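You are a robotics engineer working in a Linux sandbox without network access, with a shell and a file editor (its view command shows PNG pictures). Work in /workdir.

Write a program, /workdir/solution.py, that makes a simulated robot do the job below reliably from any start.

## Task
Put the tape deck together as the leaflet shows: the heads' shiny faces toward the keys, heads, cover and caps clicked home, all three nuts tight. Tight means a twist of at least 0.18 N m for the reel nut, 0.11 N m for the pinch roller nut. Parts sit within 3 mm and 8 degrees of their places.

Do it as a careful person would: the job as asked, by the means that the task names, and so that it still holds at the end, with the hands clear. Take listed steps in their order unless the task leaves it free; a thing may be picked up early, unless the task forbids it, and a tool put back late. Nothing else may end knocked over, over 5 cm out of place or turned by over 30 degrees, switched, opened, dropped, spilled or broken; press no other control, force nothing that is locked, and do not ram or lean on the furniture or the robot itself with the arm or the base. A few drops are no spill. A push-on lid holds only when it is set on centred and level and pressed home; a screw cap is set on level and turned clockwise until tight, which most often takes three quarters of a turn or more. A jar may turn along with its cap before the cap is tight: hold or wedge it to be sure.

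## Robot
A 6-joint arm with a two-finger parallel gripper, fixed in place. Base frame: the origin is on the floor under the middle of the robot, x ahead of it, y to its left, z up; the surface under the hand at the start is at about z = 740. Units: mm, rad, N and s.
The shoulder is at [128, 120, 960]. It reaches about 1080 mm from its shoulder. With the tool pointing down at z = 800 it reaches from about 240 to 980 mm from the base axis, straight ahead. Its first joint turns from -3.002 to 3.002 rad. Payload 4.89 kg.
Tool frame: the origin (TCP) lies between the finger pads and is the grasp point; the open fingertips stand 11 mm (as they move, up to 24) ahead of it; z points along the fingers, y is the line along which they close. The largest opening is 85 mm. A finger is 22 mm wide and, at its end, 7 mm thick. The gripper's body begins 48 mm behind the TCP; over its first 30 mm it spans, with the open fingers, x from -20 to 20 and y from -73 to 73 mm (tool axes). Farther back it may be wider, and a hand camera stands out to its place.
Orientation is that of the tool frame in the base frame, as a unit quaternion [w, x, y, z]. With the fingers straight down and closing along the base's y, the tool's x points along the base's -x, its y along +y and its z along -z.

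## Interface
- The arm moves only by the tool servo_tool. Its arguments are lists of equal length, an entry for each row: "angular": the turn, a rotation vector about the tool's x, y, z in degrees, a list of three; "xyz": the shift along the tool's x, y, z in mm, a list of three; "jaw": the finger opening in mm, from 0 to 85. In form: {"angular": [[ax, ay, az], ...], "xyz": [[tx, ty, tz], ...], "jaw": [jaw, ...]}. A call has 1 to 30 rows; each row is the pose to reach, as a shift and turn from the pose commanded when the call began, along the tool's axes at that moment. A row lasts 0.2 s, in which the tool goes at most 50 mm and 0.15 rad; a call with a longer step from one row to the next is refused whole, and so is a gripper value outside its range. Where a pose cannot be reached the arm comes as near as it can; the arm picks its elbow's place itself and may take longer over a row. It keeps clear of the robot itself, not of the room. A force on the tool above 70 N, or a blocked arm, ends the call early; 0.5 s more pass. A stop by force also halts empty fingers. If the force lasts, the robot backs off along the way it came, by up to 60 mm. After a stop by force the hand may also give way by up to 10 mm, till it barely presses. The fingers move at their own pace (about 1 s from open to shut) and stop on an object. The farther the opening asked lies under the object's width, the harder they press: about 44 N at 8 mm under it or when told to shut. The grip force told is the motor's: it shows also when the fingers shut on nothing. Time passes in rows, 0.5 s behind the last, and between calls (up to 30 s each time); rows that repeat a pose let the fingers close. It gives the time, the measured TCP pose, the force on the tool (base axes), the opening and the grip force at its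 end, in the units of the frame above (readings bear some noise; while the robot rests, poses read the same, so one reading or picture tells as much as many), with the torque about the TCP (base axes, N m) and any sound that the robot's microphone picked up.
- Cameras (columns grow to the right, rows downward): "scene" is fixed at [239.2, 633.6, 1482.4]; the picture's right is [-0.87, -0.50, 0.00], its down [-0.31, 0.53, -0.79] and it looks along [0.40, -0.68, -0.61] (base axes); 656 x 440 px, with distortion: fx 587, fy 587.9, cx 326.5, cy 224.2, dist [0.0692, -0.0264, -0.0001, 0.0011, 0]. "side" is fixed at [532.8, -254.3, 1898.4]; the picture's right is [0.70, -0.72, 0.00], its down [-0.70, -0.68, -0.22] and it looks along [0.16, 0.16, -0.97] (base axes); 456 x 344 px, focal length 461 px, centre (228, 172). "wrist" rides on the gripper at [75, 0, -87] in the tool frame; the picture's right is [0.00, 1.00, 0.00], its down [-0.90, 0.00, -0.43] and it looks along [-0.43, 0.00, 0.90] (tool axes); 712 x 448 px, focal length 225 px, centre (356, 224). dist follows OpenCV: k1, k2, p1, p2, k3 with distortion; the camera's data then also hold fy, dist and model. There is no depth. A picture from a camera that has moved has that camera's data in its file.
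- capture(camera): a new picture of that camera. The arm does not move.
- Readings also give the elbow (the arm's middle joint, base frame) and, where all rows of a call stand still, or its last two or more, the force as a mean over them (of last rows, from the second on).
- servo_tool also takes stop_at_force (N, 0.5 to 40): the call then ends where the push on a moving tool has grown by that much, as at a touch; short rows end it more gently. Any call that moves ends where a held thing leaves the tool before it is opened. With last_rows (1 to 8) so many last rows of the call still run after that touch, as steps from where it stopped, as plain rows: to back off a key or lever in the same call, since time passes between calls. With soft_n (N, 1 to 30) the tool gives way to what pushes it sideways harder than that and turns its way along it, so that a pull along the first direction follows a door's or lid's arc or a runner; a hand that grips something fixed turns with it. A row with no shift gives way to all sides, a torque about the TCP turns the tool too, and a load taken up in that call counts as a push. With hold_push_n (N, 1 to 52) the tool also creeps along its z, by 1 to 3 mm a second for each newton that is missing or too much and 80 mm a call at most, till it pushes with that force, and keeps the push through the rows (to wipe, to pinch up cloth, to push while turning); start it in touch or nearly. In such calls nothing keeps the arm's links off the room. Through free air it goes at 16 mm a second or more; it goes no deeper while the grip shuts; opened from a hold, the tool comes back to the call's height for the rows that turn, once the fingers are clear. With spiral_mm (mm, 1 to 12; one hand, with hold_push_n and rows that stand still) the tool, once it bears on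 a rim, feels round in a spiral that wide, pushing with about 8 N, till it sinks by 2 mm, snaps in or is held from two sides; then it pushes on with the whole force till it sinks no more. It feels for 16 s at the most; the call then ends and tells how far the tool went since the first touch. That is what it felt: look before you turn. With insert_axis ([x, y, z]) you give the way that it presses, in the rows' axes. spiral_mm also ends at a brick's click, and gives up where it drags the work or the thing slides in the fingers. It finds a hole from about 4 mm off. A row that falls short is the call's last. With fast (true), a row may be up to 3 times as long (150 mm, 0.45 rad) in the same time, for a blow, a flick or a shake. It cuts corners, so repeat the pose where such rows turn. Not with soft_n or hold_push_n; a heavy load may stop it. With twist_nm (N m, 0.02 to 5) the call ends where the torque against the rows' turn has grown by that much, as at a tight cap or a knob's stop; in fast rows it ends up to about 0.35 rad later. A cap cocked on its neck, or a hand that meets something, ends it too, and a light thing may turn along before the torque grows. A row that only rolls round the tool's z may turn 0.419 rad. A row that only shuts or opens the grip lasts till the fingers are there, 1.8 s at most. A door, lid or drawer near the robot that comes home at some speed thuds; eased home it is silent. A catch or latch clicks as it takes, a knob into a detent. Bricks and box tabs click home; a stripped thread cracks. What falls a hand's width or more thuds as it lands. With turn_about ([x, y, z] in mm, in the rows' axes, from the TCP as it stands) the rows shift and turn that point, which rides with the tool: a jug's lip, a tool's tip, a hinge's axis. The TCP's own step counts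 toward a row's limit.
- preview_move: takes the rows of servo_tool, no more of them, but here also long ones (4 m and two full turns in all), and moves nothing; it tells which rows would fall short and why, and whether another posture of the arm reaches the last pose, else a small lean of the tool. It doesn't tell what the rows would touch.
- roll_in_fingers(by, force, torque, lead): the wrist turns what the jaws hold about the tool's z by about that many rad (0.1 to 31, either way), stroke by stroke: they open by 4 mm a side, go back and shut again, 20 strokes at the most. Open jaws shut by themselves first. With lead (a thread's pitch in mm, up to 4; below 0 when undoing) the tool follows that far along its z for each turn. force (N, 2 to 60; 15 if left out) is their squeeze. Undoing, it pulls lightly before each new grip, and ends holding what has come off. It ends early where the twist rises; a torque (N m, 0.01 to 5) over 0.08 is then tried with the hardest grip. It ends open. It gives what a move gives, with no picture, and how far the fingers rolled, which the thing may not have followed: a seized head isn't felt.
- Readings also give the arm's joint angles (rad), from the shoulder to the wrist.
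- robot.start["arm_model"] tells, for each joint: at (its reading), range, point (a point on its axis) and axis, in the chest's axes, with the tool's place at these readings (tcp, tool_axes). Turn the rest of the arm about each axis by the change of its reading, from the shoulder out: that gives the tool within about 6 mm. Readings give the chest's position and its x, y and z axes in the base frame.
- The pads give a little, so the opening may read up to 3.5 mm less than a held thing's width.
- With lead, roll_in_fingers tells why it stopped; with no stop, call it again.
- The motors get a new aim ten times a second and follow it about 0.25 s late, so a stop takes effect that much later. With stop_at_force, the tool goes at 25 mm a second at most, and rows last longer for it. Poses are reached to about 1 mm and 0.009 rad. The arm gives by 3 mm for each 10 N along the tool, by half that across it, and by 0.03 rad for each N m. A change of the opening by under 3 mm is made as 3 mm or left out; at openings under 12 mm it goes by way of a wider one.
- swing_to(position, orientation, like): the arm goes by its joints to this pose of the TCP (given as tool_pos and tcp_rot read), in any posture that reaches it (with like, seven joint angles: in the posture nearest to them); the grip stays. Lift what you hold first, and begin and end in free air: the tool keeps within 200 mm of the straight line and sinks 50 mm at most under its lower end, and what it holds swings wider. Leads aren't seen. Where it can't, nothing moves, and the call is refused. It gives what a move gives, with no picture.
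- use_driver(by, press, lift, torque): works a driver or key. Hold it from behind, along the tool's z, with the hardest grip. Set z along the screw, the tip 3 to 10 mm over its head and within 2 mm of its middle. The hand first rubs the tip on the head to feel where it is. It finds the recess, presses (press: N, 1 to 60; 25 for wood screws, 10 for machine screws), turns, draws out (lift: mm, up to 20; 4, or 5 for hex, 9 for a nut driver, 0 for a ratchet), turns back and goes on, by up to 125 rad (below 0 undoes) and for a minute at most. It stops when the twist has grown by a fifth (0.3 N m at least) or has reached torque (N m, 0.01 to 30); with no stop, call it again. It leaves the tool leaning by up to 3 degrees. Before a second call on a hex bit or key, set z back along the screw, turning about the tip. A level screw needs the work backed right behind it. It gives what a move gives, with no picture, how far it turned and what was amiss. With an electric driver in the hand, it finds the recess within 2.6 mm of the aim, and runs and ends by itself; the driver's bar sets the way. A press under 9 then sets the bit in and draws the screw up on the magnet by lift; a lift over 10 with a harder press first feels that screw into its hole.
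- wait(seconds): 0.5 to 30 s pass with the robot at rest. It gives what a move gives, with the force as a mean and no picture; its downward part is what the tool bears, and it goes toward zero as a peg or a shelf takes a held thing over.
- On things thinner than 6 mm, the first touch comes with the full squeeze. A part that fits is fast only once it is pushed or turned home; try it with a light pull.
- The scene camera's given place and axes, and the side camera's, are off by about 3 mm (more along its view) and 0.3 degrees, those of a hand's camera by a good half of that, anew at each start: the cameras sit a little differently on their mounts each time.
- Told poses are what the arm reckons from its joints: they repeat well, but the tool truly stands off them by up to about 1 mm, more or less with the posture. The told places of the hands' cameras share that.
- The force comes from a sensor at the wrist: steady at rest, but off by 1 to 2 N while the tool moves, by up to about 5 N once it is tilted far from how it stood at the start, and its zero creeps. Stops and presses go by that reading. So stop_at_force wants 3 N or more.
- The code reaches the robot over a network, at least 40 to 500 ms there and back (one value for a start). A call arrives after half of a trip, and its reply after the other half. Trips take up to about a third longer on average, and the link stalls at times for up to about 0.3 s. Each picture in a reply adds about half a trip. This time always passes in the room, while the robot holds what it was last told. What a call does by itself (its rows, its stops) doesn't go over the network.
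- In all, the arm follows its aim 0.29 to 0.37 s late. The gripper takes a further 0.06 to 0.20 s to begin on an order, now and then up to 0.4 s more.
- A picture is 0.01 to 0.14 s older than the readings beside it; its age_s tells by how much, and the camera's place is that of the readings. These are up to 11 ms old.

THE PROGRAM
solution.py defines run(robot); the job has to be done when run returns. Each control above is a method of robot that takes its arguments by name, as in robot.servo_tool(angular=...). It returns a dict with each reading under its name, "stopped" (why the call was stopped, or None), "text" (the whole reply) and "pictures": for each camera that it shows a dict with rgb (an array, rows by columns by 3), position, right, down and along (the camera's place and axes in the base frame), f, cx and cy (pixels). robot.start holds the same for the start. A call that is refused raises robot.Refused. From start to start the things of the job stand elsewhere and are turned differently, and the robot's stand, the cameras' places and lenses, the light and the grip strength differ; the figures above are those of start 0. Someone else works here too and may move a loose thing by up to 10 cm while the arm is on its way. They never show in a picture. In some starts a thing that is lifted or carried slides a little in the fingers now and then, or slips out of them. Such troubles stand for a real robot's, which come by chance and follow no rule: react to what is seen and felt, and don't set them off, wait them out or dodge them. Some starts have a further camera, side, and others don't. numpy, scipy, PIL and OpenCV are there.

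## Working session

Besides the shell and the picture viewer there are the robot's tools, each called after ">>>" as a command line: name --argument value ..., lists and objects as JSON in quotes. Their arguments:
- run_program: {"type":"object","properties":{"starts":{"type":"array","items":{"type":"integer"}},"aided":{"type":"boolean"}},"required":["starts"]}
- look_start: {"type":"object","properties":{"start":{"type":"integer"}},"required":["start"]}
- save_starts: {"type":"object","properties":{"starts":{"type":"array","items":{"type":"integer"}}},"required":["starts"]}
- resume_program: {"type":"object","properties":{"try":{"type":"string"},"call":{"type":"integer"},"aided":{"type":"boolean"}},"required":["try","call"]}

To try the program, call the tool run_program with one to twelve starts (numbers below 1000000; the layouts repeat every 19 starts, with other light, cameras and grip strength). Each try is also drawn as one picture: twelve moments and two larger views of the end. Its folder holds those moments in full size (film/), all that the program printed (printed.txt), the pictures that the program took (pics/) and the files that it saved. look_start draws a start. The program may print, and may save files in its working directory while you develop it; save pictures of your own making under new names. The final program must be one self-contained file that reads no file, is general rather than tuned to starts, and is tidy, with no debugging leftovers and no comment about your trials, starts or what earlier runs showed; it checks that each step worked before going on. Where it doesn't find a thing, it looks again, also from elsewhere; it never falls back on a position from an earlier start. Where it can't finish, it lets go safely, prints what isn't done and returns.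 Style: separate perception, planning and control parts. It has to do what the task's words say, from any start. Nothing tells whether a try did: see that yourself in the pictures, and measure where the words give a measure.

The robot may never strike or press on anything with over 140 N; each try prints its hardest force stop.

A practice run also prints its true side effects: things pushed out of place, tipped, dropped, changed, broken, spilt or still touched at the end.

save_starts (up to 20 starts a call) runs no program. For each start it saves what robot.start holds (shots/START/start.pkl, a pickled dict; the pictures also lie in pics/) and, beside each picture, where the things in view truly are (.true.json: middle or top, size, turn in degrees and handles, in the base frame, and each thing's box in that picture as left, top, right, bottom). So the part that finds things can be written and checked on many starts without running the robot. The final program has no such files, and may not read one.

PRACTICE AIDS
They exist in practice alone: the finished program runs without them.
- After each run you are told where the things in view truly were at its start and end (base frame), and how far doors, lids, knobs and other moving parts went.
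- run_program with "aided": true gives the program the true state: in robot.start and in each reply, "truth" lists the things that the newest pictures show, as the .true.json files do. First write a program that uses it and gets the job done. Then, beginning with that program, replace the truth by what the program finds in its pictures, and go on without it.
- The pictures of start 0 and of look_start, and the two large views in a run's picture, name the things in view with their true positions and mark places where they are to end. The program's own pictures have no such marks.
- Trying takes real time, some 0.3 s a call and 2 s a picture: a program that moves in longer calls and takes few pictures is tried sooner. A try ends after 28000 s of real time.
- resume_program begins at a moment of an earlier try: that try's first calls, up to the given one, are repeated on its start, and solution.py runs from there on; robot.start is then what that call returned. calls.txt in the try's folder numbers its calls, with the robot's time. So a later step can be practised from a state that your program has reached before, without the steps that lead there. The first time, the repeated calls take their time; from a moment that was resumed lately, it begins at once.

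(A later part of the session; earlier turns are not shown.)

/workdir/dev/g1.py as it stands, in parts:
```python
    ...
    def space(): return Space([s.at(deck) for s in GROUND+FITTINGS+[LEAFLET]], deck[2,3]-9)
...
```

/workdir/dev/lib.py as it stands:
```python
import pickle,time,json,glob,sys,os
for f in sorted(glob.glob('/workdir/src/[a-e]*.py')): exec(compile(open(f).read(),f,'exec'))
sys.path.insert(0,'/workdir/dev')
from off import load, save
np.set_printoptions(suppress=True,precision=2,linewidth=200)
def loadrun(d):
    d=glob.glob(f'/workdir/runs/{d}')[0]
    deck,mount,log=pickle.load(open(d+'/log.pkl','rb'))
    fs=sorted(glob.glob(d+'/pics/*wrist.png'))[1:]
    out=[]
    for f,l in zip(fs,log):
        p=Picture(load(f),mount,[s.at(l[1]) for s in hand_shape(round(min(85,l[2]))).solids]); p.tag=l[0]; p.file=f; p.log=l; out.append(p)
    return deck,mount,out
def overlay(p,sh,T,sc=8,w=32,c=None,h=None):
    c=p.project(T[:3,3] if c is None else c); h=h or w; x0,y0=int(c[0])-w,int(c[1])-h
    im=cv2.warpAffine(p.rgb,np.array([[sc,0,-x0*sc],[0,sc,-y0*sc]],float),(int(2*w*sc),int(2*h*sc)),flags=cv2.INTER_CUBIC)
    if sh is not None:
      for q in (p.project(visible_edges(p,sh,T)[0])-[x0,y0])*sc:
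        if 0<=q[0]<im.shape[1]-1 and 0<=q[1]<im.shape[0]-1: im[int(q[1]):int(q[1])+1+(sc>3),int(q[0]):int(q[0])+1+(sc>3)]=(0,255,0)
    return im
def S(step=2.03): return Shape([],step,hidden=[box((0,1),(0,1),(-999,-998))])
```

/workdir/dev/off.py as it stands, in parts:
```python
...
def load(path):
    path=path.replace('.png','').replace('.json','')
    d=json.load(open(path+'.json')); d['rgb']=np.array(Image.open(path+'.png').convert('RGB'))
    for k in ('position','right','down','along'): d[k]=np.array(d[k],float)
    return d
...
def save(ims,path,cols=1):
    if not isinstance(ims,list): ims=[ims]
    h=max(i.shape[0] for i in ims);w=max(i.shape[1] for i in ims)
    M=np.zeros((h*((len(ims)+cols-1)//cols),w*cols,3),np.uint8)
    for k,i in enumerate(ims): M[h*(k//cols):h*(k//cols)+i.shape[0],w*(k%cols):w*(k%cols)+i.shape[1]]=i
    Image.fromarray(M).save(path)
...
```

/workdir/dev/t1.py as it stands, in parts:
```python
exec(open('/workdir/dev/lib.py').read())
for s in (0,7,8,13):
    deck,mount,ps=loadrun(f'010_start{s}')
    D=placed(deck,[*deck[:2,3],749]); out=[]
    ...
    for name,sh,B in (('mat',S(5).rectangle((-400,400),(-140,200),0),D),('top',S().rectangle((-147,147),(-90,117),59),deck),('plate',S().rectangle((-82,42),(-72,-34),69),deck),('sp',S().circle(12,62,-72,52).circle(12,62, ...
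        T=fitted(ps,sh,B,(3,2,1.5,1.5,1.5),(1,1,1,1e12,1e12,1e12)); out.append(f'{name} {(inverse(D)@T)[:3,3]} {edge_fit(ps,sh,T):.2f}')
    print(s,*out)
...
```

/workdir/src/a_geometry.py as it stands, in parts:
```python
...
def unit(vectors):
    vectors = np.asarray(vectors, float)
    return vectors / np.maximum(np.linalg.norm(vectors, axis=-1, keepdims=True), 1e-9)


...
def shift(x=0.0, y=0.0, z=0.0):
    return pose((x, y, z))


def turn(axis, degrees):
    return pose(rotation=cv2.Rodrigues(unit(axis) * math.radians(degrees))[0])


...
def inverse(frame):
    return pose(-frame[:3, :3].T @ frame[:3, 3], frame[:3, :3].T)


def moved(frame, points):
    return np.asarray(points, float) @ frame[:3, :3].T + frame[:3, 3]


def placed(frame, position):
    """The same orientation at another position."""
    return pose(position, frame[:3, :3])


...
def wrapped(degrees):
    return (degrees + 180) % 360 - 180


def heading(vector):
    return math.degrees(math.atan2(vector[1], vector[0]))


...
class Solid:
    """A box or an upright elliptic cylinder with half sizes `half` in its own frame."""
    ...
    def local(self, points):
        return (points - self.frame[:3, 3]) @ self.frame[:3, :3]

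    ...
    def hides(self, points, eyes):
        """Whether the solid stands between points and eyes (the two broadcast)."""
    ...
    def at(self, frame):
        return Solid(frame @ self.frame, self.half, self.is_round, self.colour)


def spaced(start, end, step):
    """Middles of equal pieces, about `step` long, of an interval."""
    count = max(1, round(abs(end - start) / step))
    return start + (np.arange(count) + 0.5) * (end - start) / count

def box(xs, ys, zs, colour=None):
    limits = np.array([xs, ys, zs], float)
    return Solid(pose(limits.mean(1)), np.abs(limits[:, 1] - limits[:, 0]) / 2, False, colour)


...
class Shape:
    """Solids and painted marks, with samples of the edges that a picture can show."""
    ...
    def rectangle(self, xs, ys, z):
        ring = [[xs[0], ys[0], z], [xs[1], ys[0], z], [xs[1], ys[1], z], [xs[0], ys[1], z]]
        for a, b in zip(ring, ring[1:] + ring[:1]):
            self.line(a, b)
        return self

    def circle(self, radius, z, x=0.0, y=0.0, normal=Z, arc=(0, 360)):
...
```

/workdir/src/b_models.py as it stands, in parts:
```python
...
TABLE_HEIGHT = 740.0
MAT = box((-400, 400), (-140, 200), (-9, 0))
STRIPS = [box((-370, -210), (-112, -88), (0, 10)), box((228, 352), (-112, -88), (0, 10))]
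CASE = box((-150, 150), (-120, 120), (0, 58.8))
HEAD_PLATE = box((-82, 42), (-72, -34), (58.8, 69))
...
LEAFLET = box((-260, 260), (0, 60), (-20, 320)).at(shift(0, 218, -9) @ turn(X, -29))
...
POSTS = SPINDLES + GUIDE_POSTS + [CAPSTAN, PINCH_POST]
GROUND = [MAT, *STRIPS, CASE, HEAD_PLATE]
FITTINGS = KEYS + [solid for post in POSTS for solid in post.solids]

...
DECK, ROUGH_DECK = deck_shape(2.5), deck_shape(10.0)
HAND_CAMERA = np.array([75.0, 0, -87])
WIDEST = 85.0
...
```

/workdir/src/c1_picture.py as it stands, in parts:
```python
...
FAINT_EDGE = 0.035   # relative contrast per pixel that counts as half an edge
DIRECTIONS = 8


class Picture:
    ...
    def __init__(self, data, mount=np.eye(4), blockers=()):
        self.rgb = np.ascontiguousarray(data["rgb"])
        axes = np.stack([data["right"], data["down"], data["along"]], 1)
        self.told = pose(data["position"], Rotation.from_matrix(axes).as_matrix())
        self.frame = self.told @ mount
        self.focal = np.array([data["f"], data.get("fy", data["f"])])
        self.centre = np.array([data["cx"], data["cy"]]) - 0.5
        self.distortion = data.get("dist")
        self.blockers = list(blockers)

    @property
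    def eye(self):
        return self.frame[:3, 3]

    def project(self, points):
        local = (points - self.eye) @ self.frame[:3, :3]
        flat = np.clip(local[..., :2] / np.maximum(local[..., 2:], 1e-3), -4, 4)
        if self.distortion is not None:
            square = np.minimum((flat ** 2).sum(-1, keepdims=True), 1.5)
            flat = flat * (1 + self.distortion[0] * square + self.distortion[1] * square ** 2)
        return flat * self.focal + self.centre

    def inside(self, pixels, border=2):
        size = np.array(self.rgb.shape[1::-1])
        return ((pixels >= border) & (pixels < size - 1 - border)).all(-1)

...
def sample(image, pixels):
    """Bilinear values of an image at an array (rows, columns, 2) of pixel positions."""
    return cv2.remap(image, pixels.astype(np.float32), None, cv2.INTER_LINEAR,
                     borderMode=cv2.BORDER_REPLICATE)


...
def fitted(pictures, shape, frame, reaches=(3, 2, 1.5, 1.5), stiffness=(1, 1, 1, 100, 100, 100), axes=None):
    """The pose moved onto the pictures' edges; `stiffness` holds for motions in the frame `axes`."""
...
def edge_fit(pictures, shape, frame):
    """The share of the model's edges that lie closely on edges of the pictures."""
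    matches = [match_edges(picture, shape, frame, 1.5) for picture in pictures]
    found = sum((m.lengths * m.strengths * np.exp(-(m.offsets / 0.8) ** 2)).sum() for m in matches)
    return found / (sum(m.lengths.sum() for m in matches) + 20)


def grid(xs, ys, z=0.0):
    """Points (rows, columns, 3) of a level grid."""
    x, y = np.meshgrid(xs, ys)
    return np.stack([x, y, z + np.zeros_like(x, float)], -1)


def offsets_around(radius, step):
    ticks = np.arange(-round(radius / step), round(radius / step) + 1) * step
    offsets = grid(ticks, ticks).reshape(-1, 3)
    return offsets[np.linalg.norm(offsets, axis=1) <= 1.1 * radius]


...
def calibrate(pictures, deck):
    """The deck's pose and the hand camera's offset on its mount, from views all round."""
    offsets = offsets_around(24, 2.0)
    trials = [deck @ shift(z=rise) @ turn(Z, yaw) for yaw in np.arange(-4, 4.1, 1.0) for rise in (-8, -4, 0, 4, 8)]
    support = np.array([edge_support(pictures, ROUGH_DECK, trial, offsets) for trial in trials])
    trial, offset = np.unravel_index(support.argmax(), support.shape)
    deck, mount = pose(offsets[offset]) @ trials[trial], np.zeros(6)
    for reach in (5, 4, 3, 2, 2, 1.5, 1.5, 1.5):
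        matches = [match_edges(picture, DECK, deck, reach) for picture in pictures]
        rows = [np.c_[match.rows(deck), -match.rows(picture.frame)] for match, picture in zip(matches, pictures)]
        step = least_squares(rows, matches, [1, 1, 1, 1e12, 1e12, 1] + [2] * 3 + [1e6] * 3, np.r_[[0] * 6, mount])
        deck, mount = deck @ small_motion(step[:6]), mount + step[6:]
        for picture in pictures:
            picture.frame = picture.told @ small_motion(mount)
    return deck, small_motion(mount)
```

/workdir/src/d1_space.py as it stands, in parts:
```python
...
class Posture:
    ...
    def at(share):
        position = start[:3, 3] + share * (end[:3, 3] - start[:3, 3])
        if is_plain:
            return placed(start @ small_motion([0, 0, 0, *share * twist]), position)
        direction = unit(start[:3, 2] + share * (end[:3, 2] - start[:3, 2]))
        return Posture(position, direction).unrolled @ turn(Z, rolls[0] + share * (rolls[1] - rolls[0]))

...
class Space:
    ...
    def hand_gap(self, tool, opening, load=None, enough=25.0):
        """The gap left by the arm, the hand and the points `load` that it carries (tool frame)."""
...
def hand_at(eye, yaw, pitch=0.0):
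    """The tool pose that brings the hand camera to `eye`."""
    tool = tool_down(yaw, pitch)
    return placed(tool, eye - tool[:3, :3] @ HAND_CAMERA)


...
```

View /tmp/a.png

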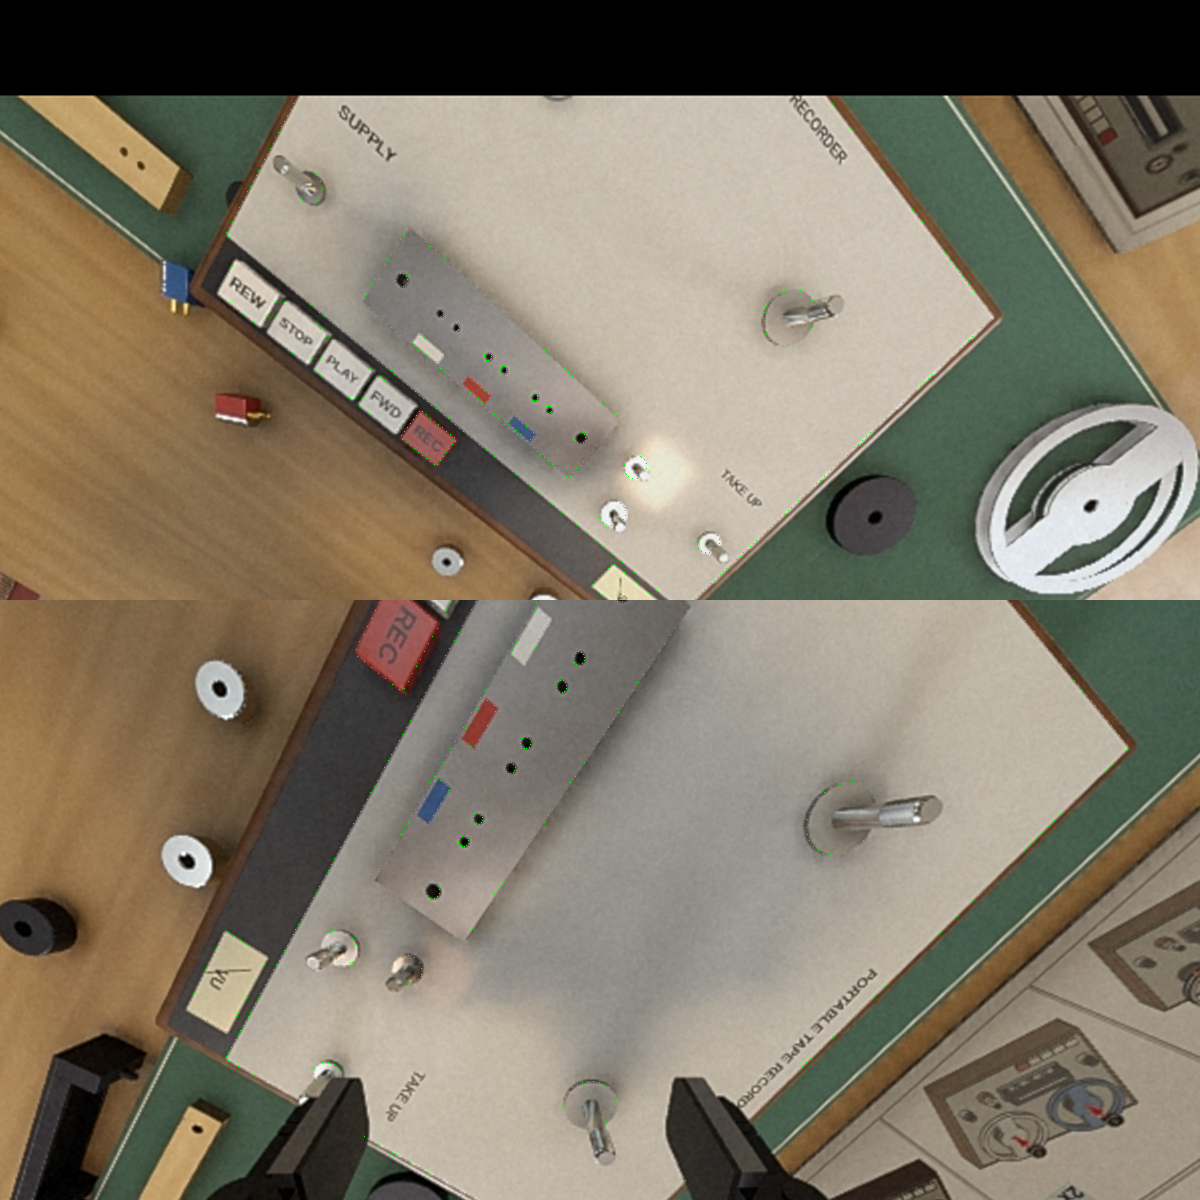

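```bash
cd /workdir; cat > dev/t2.py <<'E'
exec(open('/workdir/dev/lib.py').read())
for s in (0,7,8,13):
    deck,mount,ps=loadrun(f'010_start{s}')
    D=placed(deck,[*deck[:2,3],749]); out=[]
    for p in ps: p.blockers+=[CASE.at(deck)]
    for h in (0.5,1.0):
        sh=S(6)
        for e in (4-h,4+h): sh.rectangle((-400+e,400-e),(-140+e,200-e),0)
        T=fitted(ps,sh,D,(3,2,1.5,1.5,1.5),(1e12,1e12,1,1e12,1e12,1e12)); out.append(f' {(inverse(D)@T)[:3,3]} {edge_fit(ps,sh,T):.2f}')
    print(s,*out)
ims=[]
for s in (0,13):
    deck,mount,ps=loadrun(f'010_start{s}')
    ims+=[cv2.resize(p.rgb[:330],None,fx=0.66,fy=0.66,interpolation=cv2.INTER_AREA) for p in (ps[4:] if s==0 else ps[8:14])]
save(ims,'/tmp/a.png',3)
E
python dev/t2.py
```

```text
0  [ 0.    0.   -0.65] 0.49  [-0.  -0.   0.1] 0.64
7  [-0.    0.   -0.26] 0.56  [-0.    0.    0.37] 0.56
8  [-0.  -0.   0.7] 0.47  [ 0.   -0.    0.91] 0.53
13  [ 0.   -0.   -1.81] 0.53  [ 0.   -0.   -2.02] 0.52
```

View /tmp/a.png

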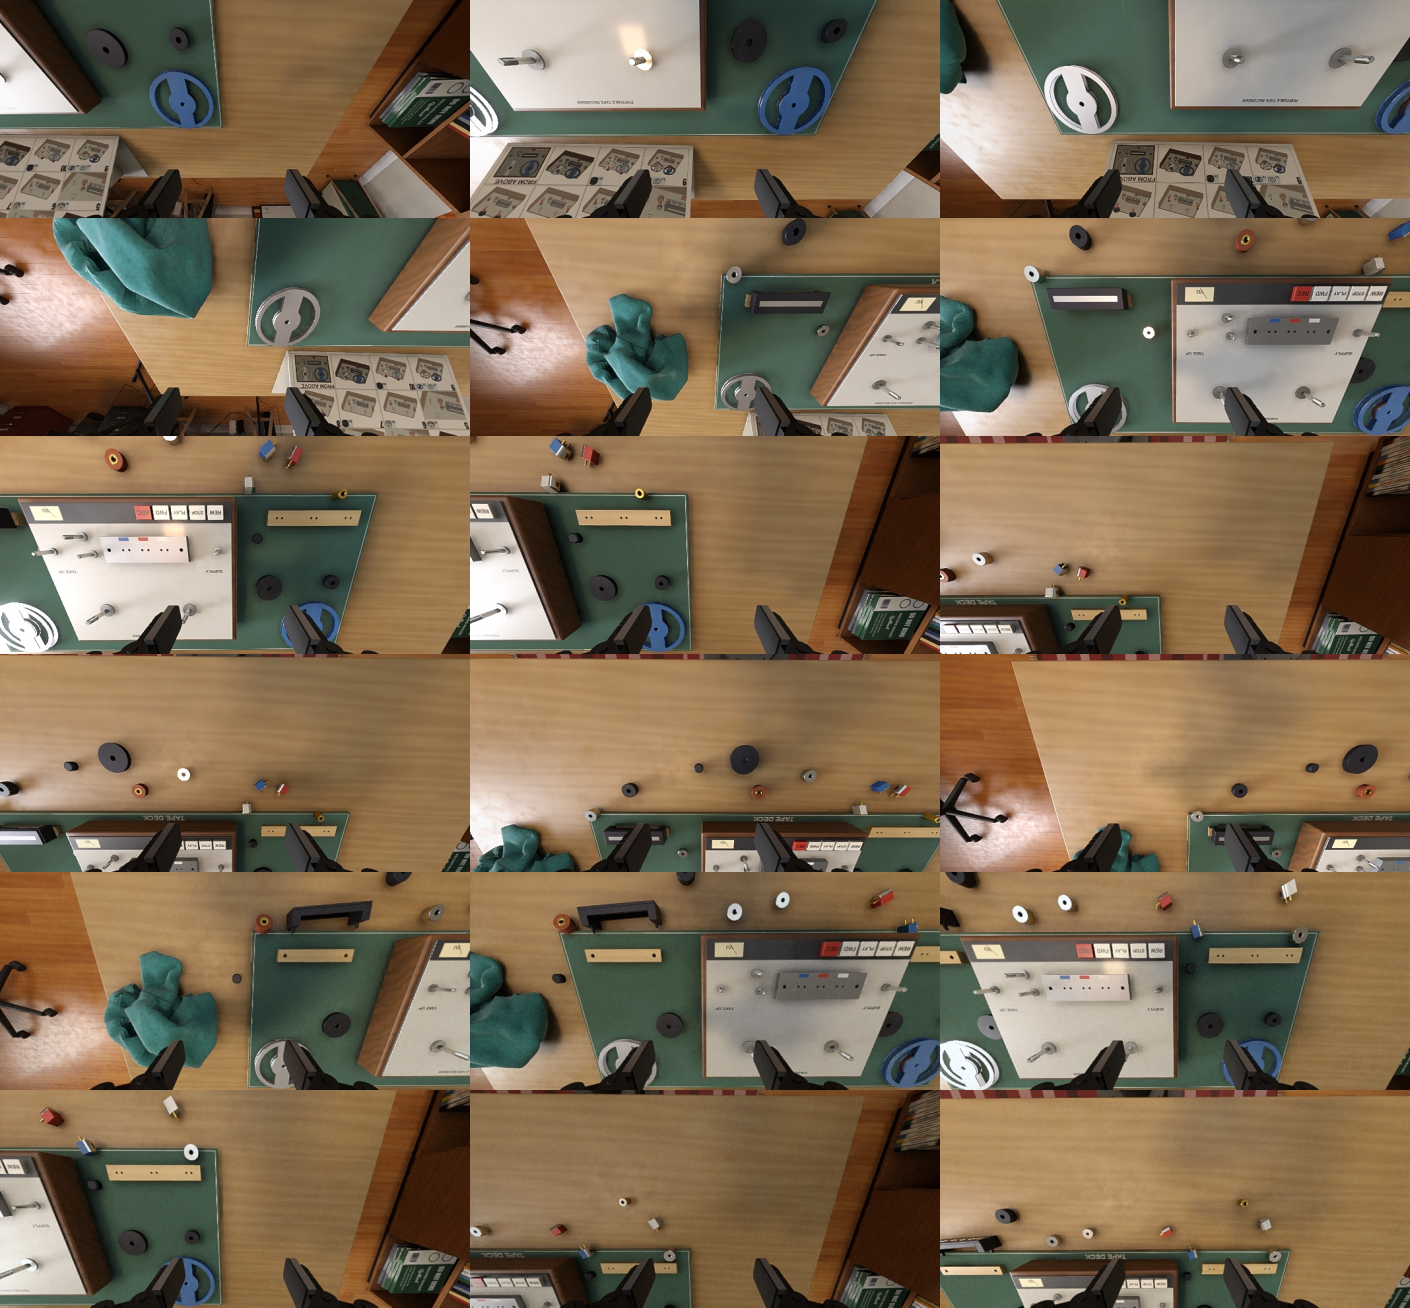

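```bash
cd /workdir; cat > src/c2_spots.py <<'E'


class Site:
    """Where the deck and its mat are. The deck's height over the mat is its own."""

    def __init__(self, deck):
        self.deck = deck
        self.mat = placed(deck, [*deck[:2, 3], TABLE_HEIGHT + 2 * MAT.half[2]])
        self.low_ground = [solid.at(self.mat) for solid in (MAT, *STRIPS)]
        self.high_ground = [solid.at(deck) for solid in (CASE, HEAD_PLATE)]
        self.fittings = [solid.at(deck) for solid in FITTINGS] + [LEAFLET.at(self.mat)]
        self.solids = self.low_ground + self.high_ground + self.fittings

    def height(self, points):
        """The height of the ground under points."""
        heights = np.full(points.shape[:-1], TABLE_HEIGHT)
        for solid in self.low_ground + self.high_ground:
            over = (np.abs(solid.local(points)[..., :2]) < solid.half[:2]).all(-1)
            heights[over] = solid.frame[2, 3] + solid.half[2]
        return heights

    def grounded(self, points):
        return np.concatenate([points[..., :2], self.height(points)[..., None]], -1)


def paint(image, picture, solid, value):
    """Fill the solid's outline in the picture, leaving out what lies behind the camera."""
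    corners = solid.corners
    depths = (corners - picture.eye) @ picture.frame[:3, 2] - 15
    ahead, behind = np.nonzero((depths[:, None] > 0) & (depths <= 0))
    shares = (depths[ahead] / (depths[ahead] - depths[behind]))[:, None]
    points = np.r_[corners[depths > 0], corners[ahead] + shares * (corners[behind] - corners[ahead])]
    if len(points):
        pixels = np.round(4 * picture.project(points, np.inf)).astype(np.int32)
        cv2.fillConvexPoly(image, cv2.convexHull(pixels), value, shift=2)


def foreground(picture, site):
    """How unlike the ground round it each pixel is, from 0 to 1; NaN where no plain ground is due."""
    labels = np.zeros(picture.rgb.shape[:2], np.uint8)
    surfaces = [WORK_AREA.at(site.mat), *site.low_ground, *site.high_ground]
    for label, solid in enumerate(surfaces, 1):
        paint(labels, picture, solid, 0)
        paint(labels, picture, Solid(solid.frame @ shift(z=solid.half[2]), solid.half * [1, 1, 0] - [4, 4, 0]
                                     if label == 2 else solid.half * [1, 1, 0]), label)
    for solid in site.fittings + picture.blockers:
        paint(labels, picture, solid, 0)
    colours = np.log(cv2.GaussianBlur(picture.rgb.astype(np.float32), (0, 0), 0.8) + 15)
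    colours = colours @ np.float32([[6.5, 0, 0.7], [-6.5, -5.5, 0.7], [0, 5.5, 0.7]])
    width = 22 * picture.focal[0] / (picture.eye[2] - TABLE_HEIGHT)
    result = np.full(labels.shape, np.nan, np.float32)
    for label in range(1, len(surfaces) + 1):
        plain = cv2.erode((labels == label).astype(np.uint8), np.ones((5, 5))) > 0
        if plain.sum() < 30:
            continue
        few, weights = colours[::4, ::4], plain[::4, ::4].astype(np.float32)
        usual = ground = np.median(colours[plain], 0)
        for _ in range(4):
            trust = weights / (1 + ((few - ground) ** 2).sum(2)) ** 2
            ground = ((cv2.GaussianBlur(few * trust[..., None], (0, 0), width / 4) + 1e-4 * usual)
                      / (cv2.GaussianBlur(trust, (0, 0), width / 4) + 1e-4)[..., None])
        square = ((colours - cv2.resize(ground, labels.shape[::-1])) ** 2).sum(2)[plain] ** 2
        result[plain] = square / (square + 2)
    return result
E
python - <<'E'
p='/workdir/src/c1_picture.py'; s=open(p).read()
s=s.replace("def project(self, points):","def project(self, points, widest=4.0):").replace("1e-3), -4, 4)","1e-3), -widest, widest)")
s=s.replace("for rise in (-8, -4, 0, 4, 8)]","for rise in range(-12, 13, 4)]")
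open(p,'w').write(s)
p='/workdir/src/b_models.py'; s=open(p).read()
s=s.replace("CASE = box((-150, 150), (-120, 120), (0, 58.8))","CASE = box((-150, 150), (-120, 120), (-20, 58.8))")
s=s.replace("MAT = box(","WORK_AREA = box((-660, 600), (-470, 260), (-19, -9))\nMAT = box(")
s=s.replace("GROUND = [MAT, *STRIPS, CASE, HEAD_PLATE]\n","")
open(p,'w').write(s)
E
cat > dev/t3.py <<'E'
exec(open('/workdir/dev/lib.py').read())
ims=[]
for s in (0,7,8,13):
    deck,mount,ps=loadrun(f'010_start{s}'); site=Site(deck)
    P=site.grounded(moved(site.mat,grid(np.arange(-660,600,2.),np.arange(260,-470,-2.))))+6*Z
    t=time.time()
    V=[]
    for p in ps[4:]:
        f=foreground(p,site); px=p.project(P); v=sample(f,px); v[~p.inside(px)]=np.nan; 
        steep=unit(p.eye-P)[...,2]; v[steep<0.55]=np.nan; V.append(v)
    print(time.time()-t)
    V=np.array(V); n=np.isfinite(V).sum(0); m=np.nansum(V,0)/(n+0.3)
    im=np.stack([m*255,m*255,np.where(n==0,120,np.where(n==1,60,m*255))],-1).astype(np.uint8); ims.append(im)
save(ims,'/tmp/a.png',2)
E
python dev/t3.py
```

```text
0.964961051940918
0.9386088848114014
0.9503128528594971
0.941119909286499
```

View /tmp/a.png

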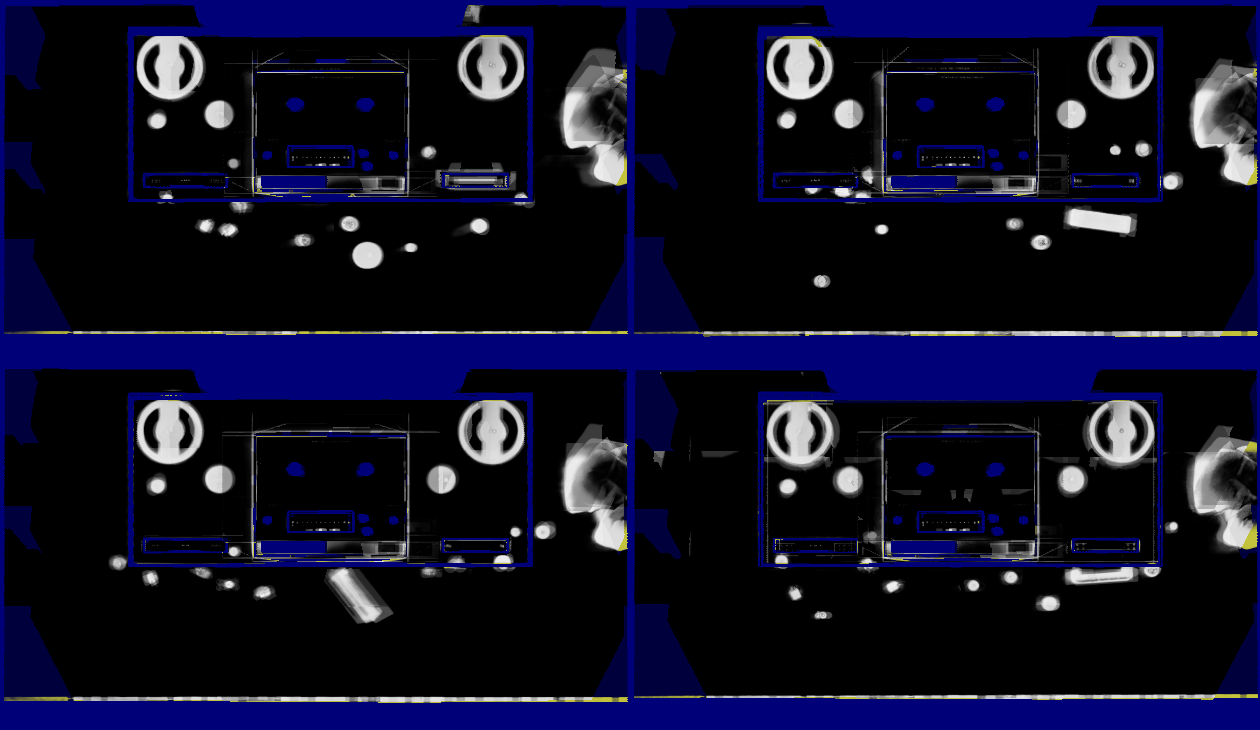

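```bash
cd /workdir; cat > dev/t4.py <<'E'
exec(open('/workdir/dev/lib.py').read())
deck,mount,ps=loadrun(f'010_start13'); site=Site(deck); ims=[]
for p in ps:
    T=fitted([p],DECK,deck,(5,3,2,1.5,1.5),(1,1,1,1e12,1e12,1e12)); print(p.file[-13:-10],(inverse(deck)@T)[:3,3],round(edge_fit([p],DECK,deck),2),json.load(open(p.file[:-3]+'json'))['age_s'],p.log[1][:3,3]+p.log[1][:3,:3]@HAND_CAMERA-p.told[:3,3])
for p in ps[4:8]:
    f=foreground(p,site); im=p.rgb.copy(); im[np.isnan(f)]//=2; im[f>0.5]=(255,0,255); ims.append(im)
save(ims,'/tmp/a.png',2)
E
python dev/t4.py
```

```text
003 [0.08 0.05 0.2 ] 0.74 0.019 [-0.97  1.02 -0.91]
005 [-0.08  0.   -0.11] 0.74 0.013 [-0.89  0.27 -0.78]
008 [ 0.14 -0.01  0.06] 0.78 0.041 [-1.    0.81 -1.14]
010 [-0.2  -0.07 -0.2 ] 0.76 0.032 [-0.72  0.43 -0.85]
013 [-3.52  1.62  3.45] 0.35 0.015 [-0.35  1.11 -1.17]
015 [-0.63  0.44  1.  ] 0.47 0.041 [ 0.39  0.54 -0.92]
018 [-0.    0.54 -0.47] 0.61 0.031 [-0.86  0.36 -0.78]
020 [ 0.88  2.79 -0.11] 0.16 0.032 [-0.46  0.63 -1.15]
023 [ 1.21  1.17 -0.45] 0.25 0.042 [-0.85  0.46 -1.11]
025 [0.34 0.29 0.17] 0.7 0.035 [-0.95  0.89 -0.82]
028 [-0.13 -0.62  0.81] 0.55 0.031 [-0.99  1.   -1.06]
030 [-0.45 -1.09  0.54] 0.53 0.038 [-1.06  0.96 -1.18]
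032 [ 1.04 -1.68  0.75] 0.34 0.02 [-0.96  0.51 -0.99]
035 [ 0.5  -1.23  0.96] 0.63 0.017 [-0.65  0.46 -1.11]
038 [ 1.21 -0.89  0.97] 0.64 0.025 [-0.87  0.7  -0.85]
040 [ 0.16  0.76 -0.22] 0.63 0.014 [-0.77  0.28 -1.25]
```

View /tmp/a.png

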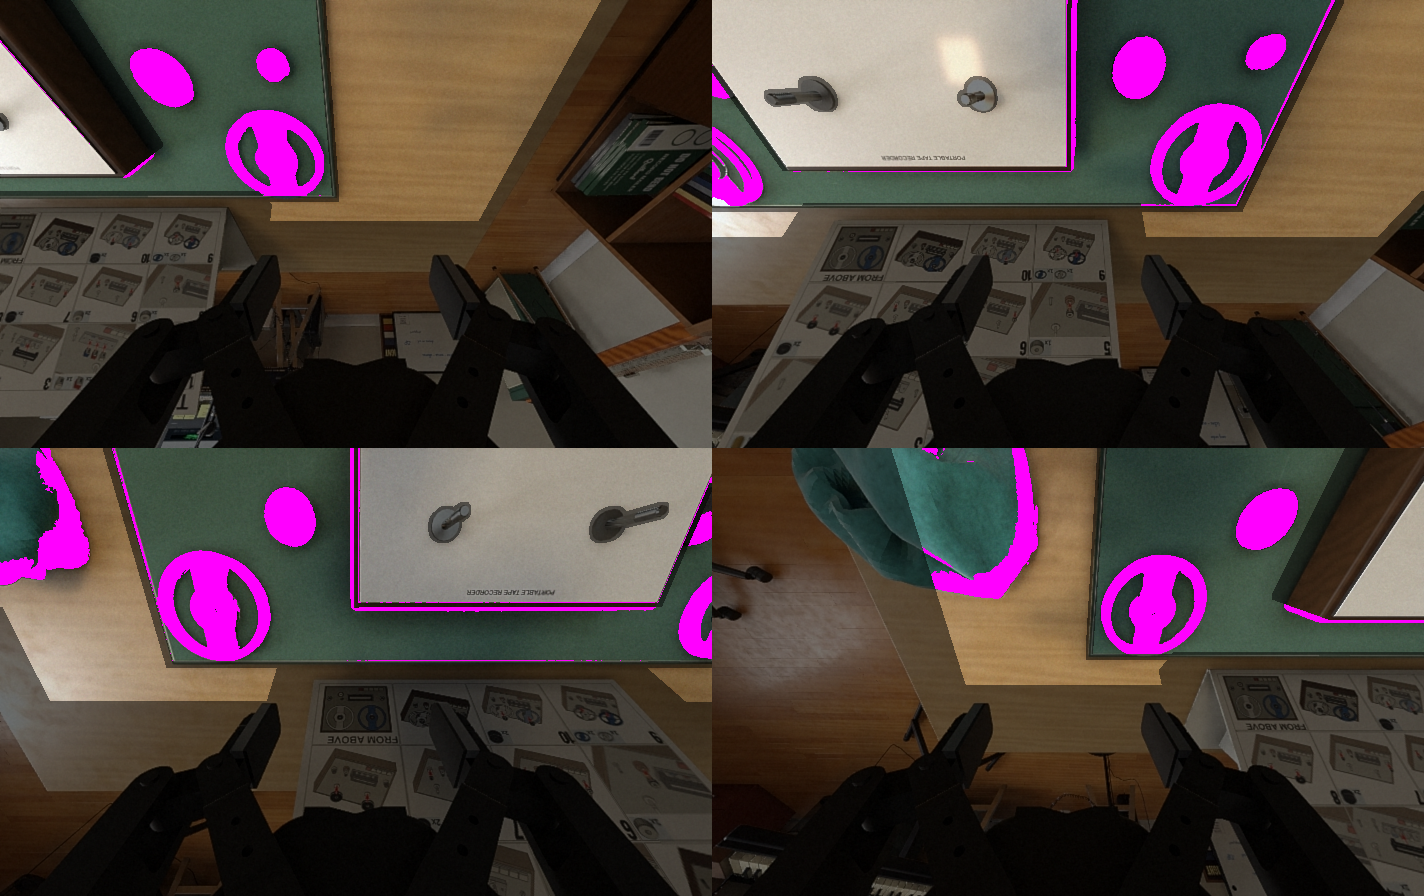

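```bash
cd /workdir; cat > dev/t4.py <<'E'
exec(open('/workdir/dev/lib.py').read())
ims=[]
for s in (0,13):
  deck,mount,ps=loadrun(f'010_start{s}'); site=Site(deck)
  ims+=[overlay(ps[k],Shape([CASE]),deck,3,75,moved(deck,c),50) for k,c in ((5,[-150,110,59]),(6,[150,110,59]),(9,[150,-110,59]))]
for p in ps[8:11]:
    f=foreground(p,site); im=p.rgb.copy(); im[np.isnan(f)]//=2; im[f>0.5]=(255,0,255); ims.append(cv2.resize(im,(450,283)))
save(ims,'/tmp/a.png',3)
E
python dev/t4.py
```

```text
(no output)
```

View /tmp/a.png

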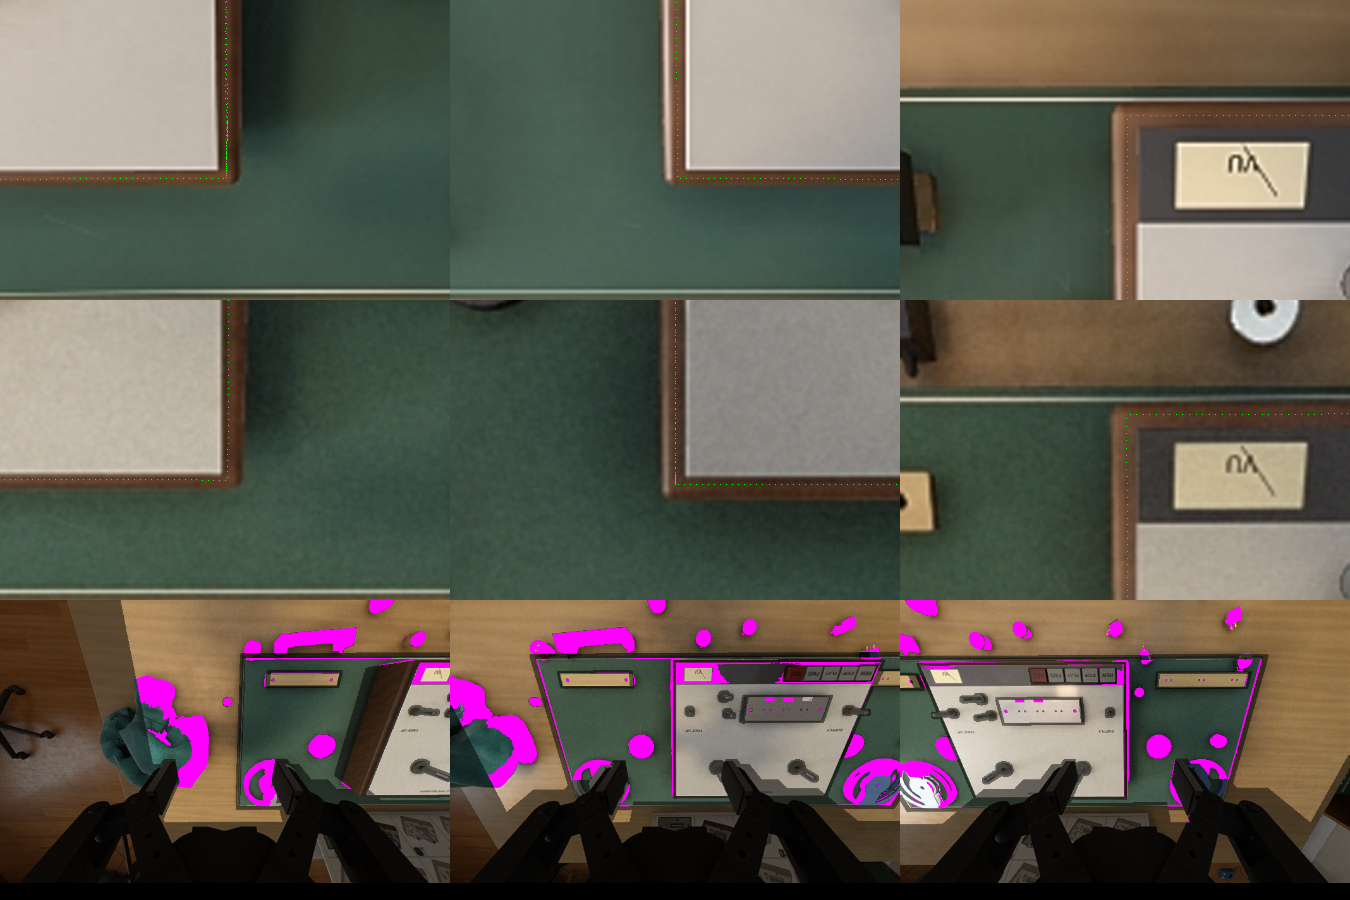

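```bash
cd /workdir; cat > src/c2_spots.py <<'E'


class Site:
    """Where the deck and its mat are. Decks differ in height, so each has a frame of its own."""

    def __init__(self, deck):
        self.deck = deck
        self.mat = placed(deck, [*deck[:2, 3], TABLE_HEIGHT + 2 * MAT.half[2]])
        foot = self.mat[2, 3] - deck[2, 3]
        self.case = box(CASE.half[0] * np.array([-1, 1]), CASE.half[1] * np.array([-1, 1]), (foot, 58.8)).at(deck)
        self.low_ground = [solid.at(self.mat) for solid in (MAT, *STRIPS)]
        self.ground = self.low_ground + [self.case, HEAD_PLATE.at(deck)]
        self.fittings = [solid.at(deck) for solid in FITTINGS] + [LEAFLET.at(self.mat)]
        self.solids = self.ground + self.fittings

    def height(self, points):
        """The height of the ground under points."""
        heights = np.full(points.shape[:-1], TABLE_HEIGHT)
        for solid in self.ground:
            over = (np.abs(solid.local(points)[..., :2]) < solid.half[:2]).all(-1)
            heights[over] = solid.frame[2, 3] + solid.half[2]
        return heights

    def grounded(self, points):
        return np.concatenate([points[..., :2], self.height(points)[..., None]], -1)

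    def layers(self):
        """Solids from the lowest up, each with whether it is of one plain colour."""
        plain = [WORK_AREA.at(self.mat), *self.low_ground]
        tops = [solid.at(self.deck) for solid in (*TOP_PANELS, HEAD_PLATE)]
        return ([(solid, True) for solid in plain] + [(self.case.grown(1), False)]
                + [(solid, True) for solid in tops] + [(solid.grown(1), False) for solid in self.fittings])


def paint(image, picture, solid, value):
    """Fill the solid's outline in the picture, leaving out what lies behind the camera."""
    corners = solid.corners
    depths = (corners - picture.eye) @ picture.frame[:3, 2] - 15
    ahead, behind = np.nonzero((depths[:, None] > 0) & (depths <= 0))
    shares = (depths[ahead] / (depths[ahead] - depths[behind]))[:, None]
    points = np.r_[corners[depths > 0], corners[ahead] + shares * (corners[behind] - corners[ahead])]
    if len(points):
        pixels = np.round(4 * picture.project(points, np.inf)).astype(np.int32)
        cv2.fillConvexPoly(image, cv2.convexHull(pixels), value, shift=2)


def log_colours(rgb):
    """Redness, blueness and brightness, each on a scale where 1 is a clear difference."""
    return np.log(rgb + np.float32(15)) @ np.float32([[6.5, 0, 0.7], [-6.5, -5.5, 0.7], [0, 5.5, 0.7]])


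def foreground(picture, site):
    """How unlike the ground round it each pixel is, from 0 to 1; NaN where no plain ground is due."""
    labels = np.zeros(picture.rgb.shape[:2], np.uint8)
    layers = site.layers() + [(solid.grown(3), False) for solid in picture.blockers]
    for label, (solid, is_plain) in enumerate(layers, 1):
        paint(labels, picture, solid, label * is_plain)
    colours = log_colours(cv2.GaussianBlur(picture.rgb.astype(np.float32), (0, 0), 0.8))
    few, width = colours[::4, ::4], 5.5 * picture.focal[0] / max(picture.eye[2] - TABLE_HEIGHT, 100)
    result, block = np.full(labels.shape, np.nan, np.float32), np.ones((5, 5))
    for label in np.unique(labels[labels > 0]):
        region = (labels == label).astype(np.uint8)
        inner, outer = cv2.erode(region, block) > 0, cv2.dilate(region, block) > 0
        if inner.sum() < 30:
            continue
        usual = ground = np.median(colours[inner], 0)
        for _ in range(4):
            trust = inner[::4, ::4] / (1 + ((few - ground) ** 2).sum(2)) ** 2
            ground = ((cv2.GaussianBlur(few * trust[..., None], (0, 0), width) + 1e-4 * usual)
                      / (cv2.GaussianBlur(trust, (0, 0), width) + 1e-4)[..., None])
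        unlike = ((colours - cv2.resize(ground, labels.shape[::-1]))[outer] ** 2).sum(1) ** 2
        result[outer] = np.fmin(result[outer], unlike / (unlike + 2))
    result[labels == 0] = np.nan
    return result


def find_spots(pictures, site, middle=None, radius=None):
    """Patches of ground on which the pictures agree that something lies, each as an array of points."""
    middle = WORK_AREA.at(site.mat).frame[:3, 3] if middle is None else middle
    xs, ys = [np.arange(-half, half, SPOT_CELL) for half in (WORK_AREA.half[:2] if radius is None else [radius] * 2)]
    cells = site.grounded(moved(placed(site.mat, middle), grid(xs, ys))) + 6 * Z
    total, count = np.zeros((2, *cells.shape[:2]), np.float32)
    for picture in pictures:
        if picture.foreground is None:
            picture.foreground = foreground(picture, site)
        pixels = picture.project(cells)
        values = sample(picture.foreground, pixels)
        usable = (np.isfinite(values) & picture.inside(pixels) & (unit(picture.eye - cells)[..., 2] > 0.55)
                  & ~site.case.hides(cells, picture.eye))
        total, count = total + np.where(usable, values, 0), count + usable
    taken = (cv2.GaussianBlur(total, (0, 0), 0.8) > 0.45 * cv2.GaussianBlur(count, (0, 0), 0.8) + 0.1).astype(np.uint8)
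    taken = cv2.morphologyEx(taken, cv2.MORPH_OPEN, np.ones((3, 3)))
    number, labels = cv2.connectedComponents(taken)
    spots = [cells[labels == label] for label in range(1, number)]
    return [spot for spot in spots if len(spot) * SPOT_CELL ** 2 > 70]
E
python - <<'E'
p='/workdir/src/c1_picture.py'; s=open(p).read()
s=s.replace("        self.blockers = list(blockers)\n","        self.blockers = list(blockers)\n        self.foreground = None\n")
s=s.replace("DIRECTIONS = 8\n","DIRECTIONS = 8\nSPOT_CELL = 2.0\n")
open(p,'w').write(s)
p='/workdir/src/b_models.py'; s=open(p).read()
s=s.replace("CASE = box((-150, 150), (-120, 120), (-20, 58.8))","CASE = box((-155, 155), (-125, 125), (0, 58.8))\nTOP_PANELS = [box((-146, 146), (-89, 116), (58.8, 59)), box((-146, 92), (-116, -91), (58.8, 59))]")
s=s.replace("(-470, 260), (-19, -9)","(-384, 260), (-9.1, -9)")
open(p,'w').write(s)
p='/workdir/src/a_geometry.py'; s=open(p).read()
s=s.replace("""self.is_round, self.colour)


def spaced""","""self.is_round, self.colour)

    def grown(self, amount):
        return Solid(self.frame, self.half + amount, self.is_round, self.colour)


def spaced""")
open(p,'w').write(s)
E
cat >> src/d1_space.py <<'E'


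def close_views(space, site, target, radius, tool):
    """Three near views of a place, from the left, from above and from the right."""
    ring = target + offsets_around(radius, radius)
    plans = []
    for height in np.arange(max(140, 2.8 * radius), 300, 30):
        for yaw in heading(site.mat[:3, 0]) + np.arange(0, 360, 30):
            for pitch in (0, 18, 32):
                eyes = [target + height * moved(turn(Z, yaw), [-math.tan(math.radians(pitch + ahead)), side, 1])
                        for ahead, side in ((18, 0.6), (-8, 0), (18, -0.6))]
                hidden = np.mean([site.case.hides(ring, eye) for eye in eyes])
                cost = height / 40 + pitch / 15 + abs(wrapped(yaw - heading(-tool[:3, 0]))) / 100 + 15 * hidden
                plans.append((cost, eyes, yaw, pitch))
    for _, eyes, yaw, pitch in sorted(plans, key=lambda plan: plan[0]):
        views = [hand_at(eye, yaw, pitch) for eye in eyes]
        if all(space.hand_gap(view, WIDEST) > 18 for view in views):
            is_nearer = np.linalg.norm(views[0] - tool) < np.linalg.norm(views[-1] - tool)
            return views if is_nearer else views[::-1]
    return []
E
cat > dev/t3.py <<'E'
exec(open('/workdir/dev/lib.py').read())
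def truth(s):
    out=[]
    for f in glob.glob(f'/workdir/shots/{s}/pics/*.true.json'):
        for t in json.load(open(f))['things']:
            if not any(t['centre']==o['centre'] for o in out): out.append(t)
    return out
ims=[]
for s in (0,7,8,13):
    deck,mount,ps=loadrun(f'010_start{s}'); site=Site(deck)
    t=time.time(); sp=find_spots(ps[4:],site); print(time.time()-t,len(sp))
    im=np.zeros((330,630,3),np.uint8); px=lambda P:(moved(inverse(site.mat),P)[...,:2]*[.5,-.5]+[330,130]).astype(int)
    for k,c in enumerate(sp): q=px(c); im[q[:,1].clip(0,329),q[:,0].clip(0,629)]=np.random.randint(90,255,3)
    for t in truth(s): cv2.circle(im,tuple(map(int,px(t['centre']))),2,(255,0,0),-1)
    ims.append(im)
save(ims,'/tmp/a.png',2)
E
python dev/t3.py
```

```text
1.14510178565979 23
1.0245769023895264 22
1.0987517833709717 29
1.0325002670288086 19
```

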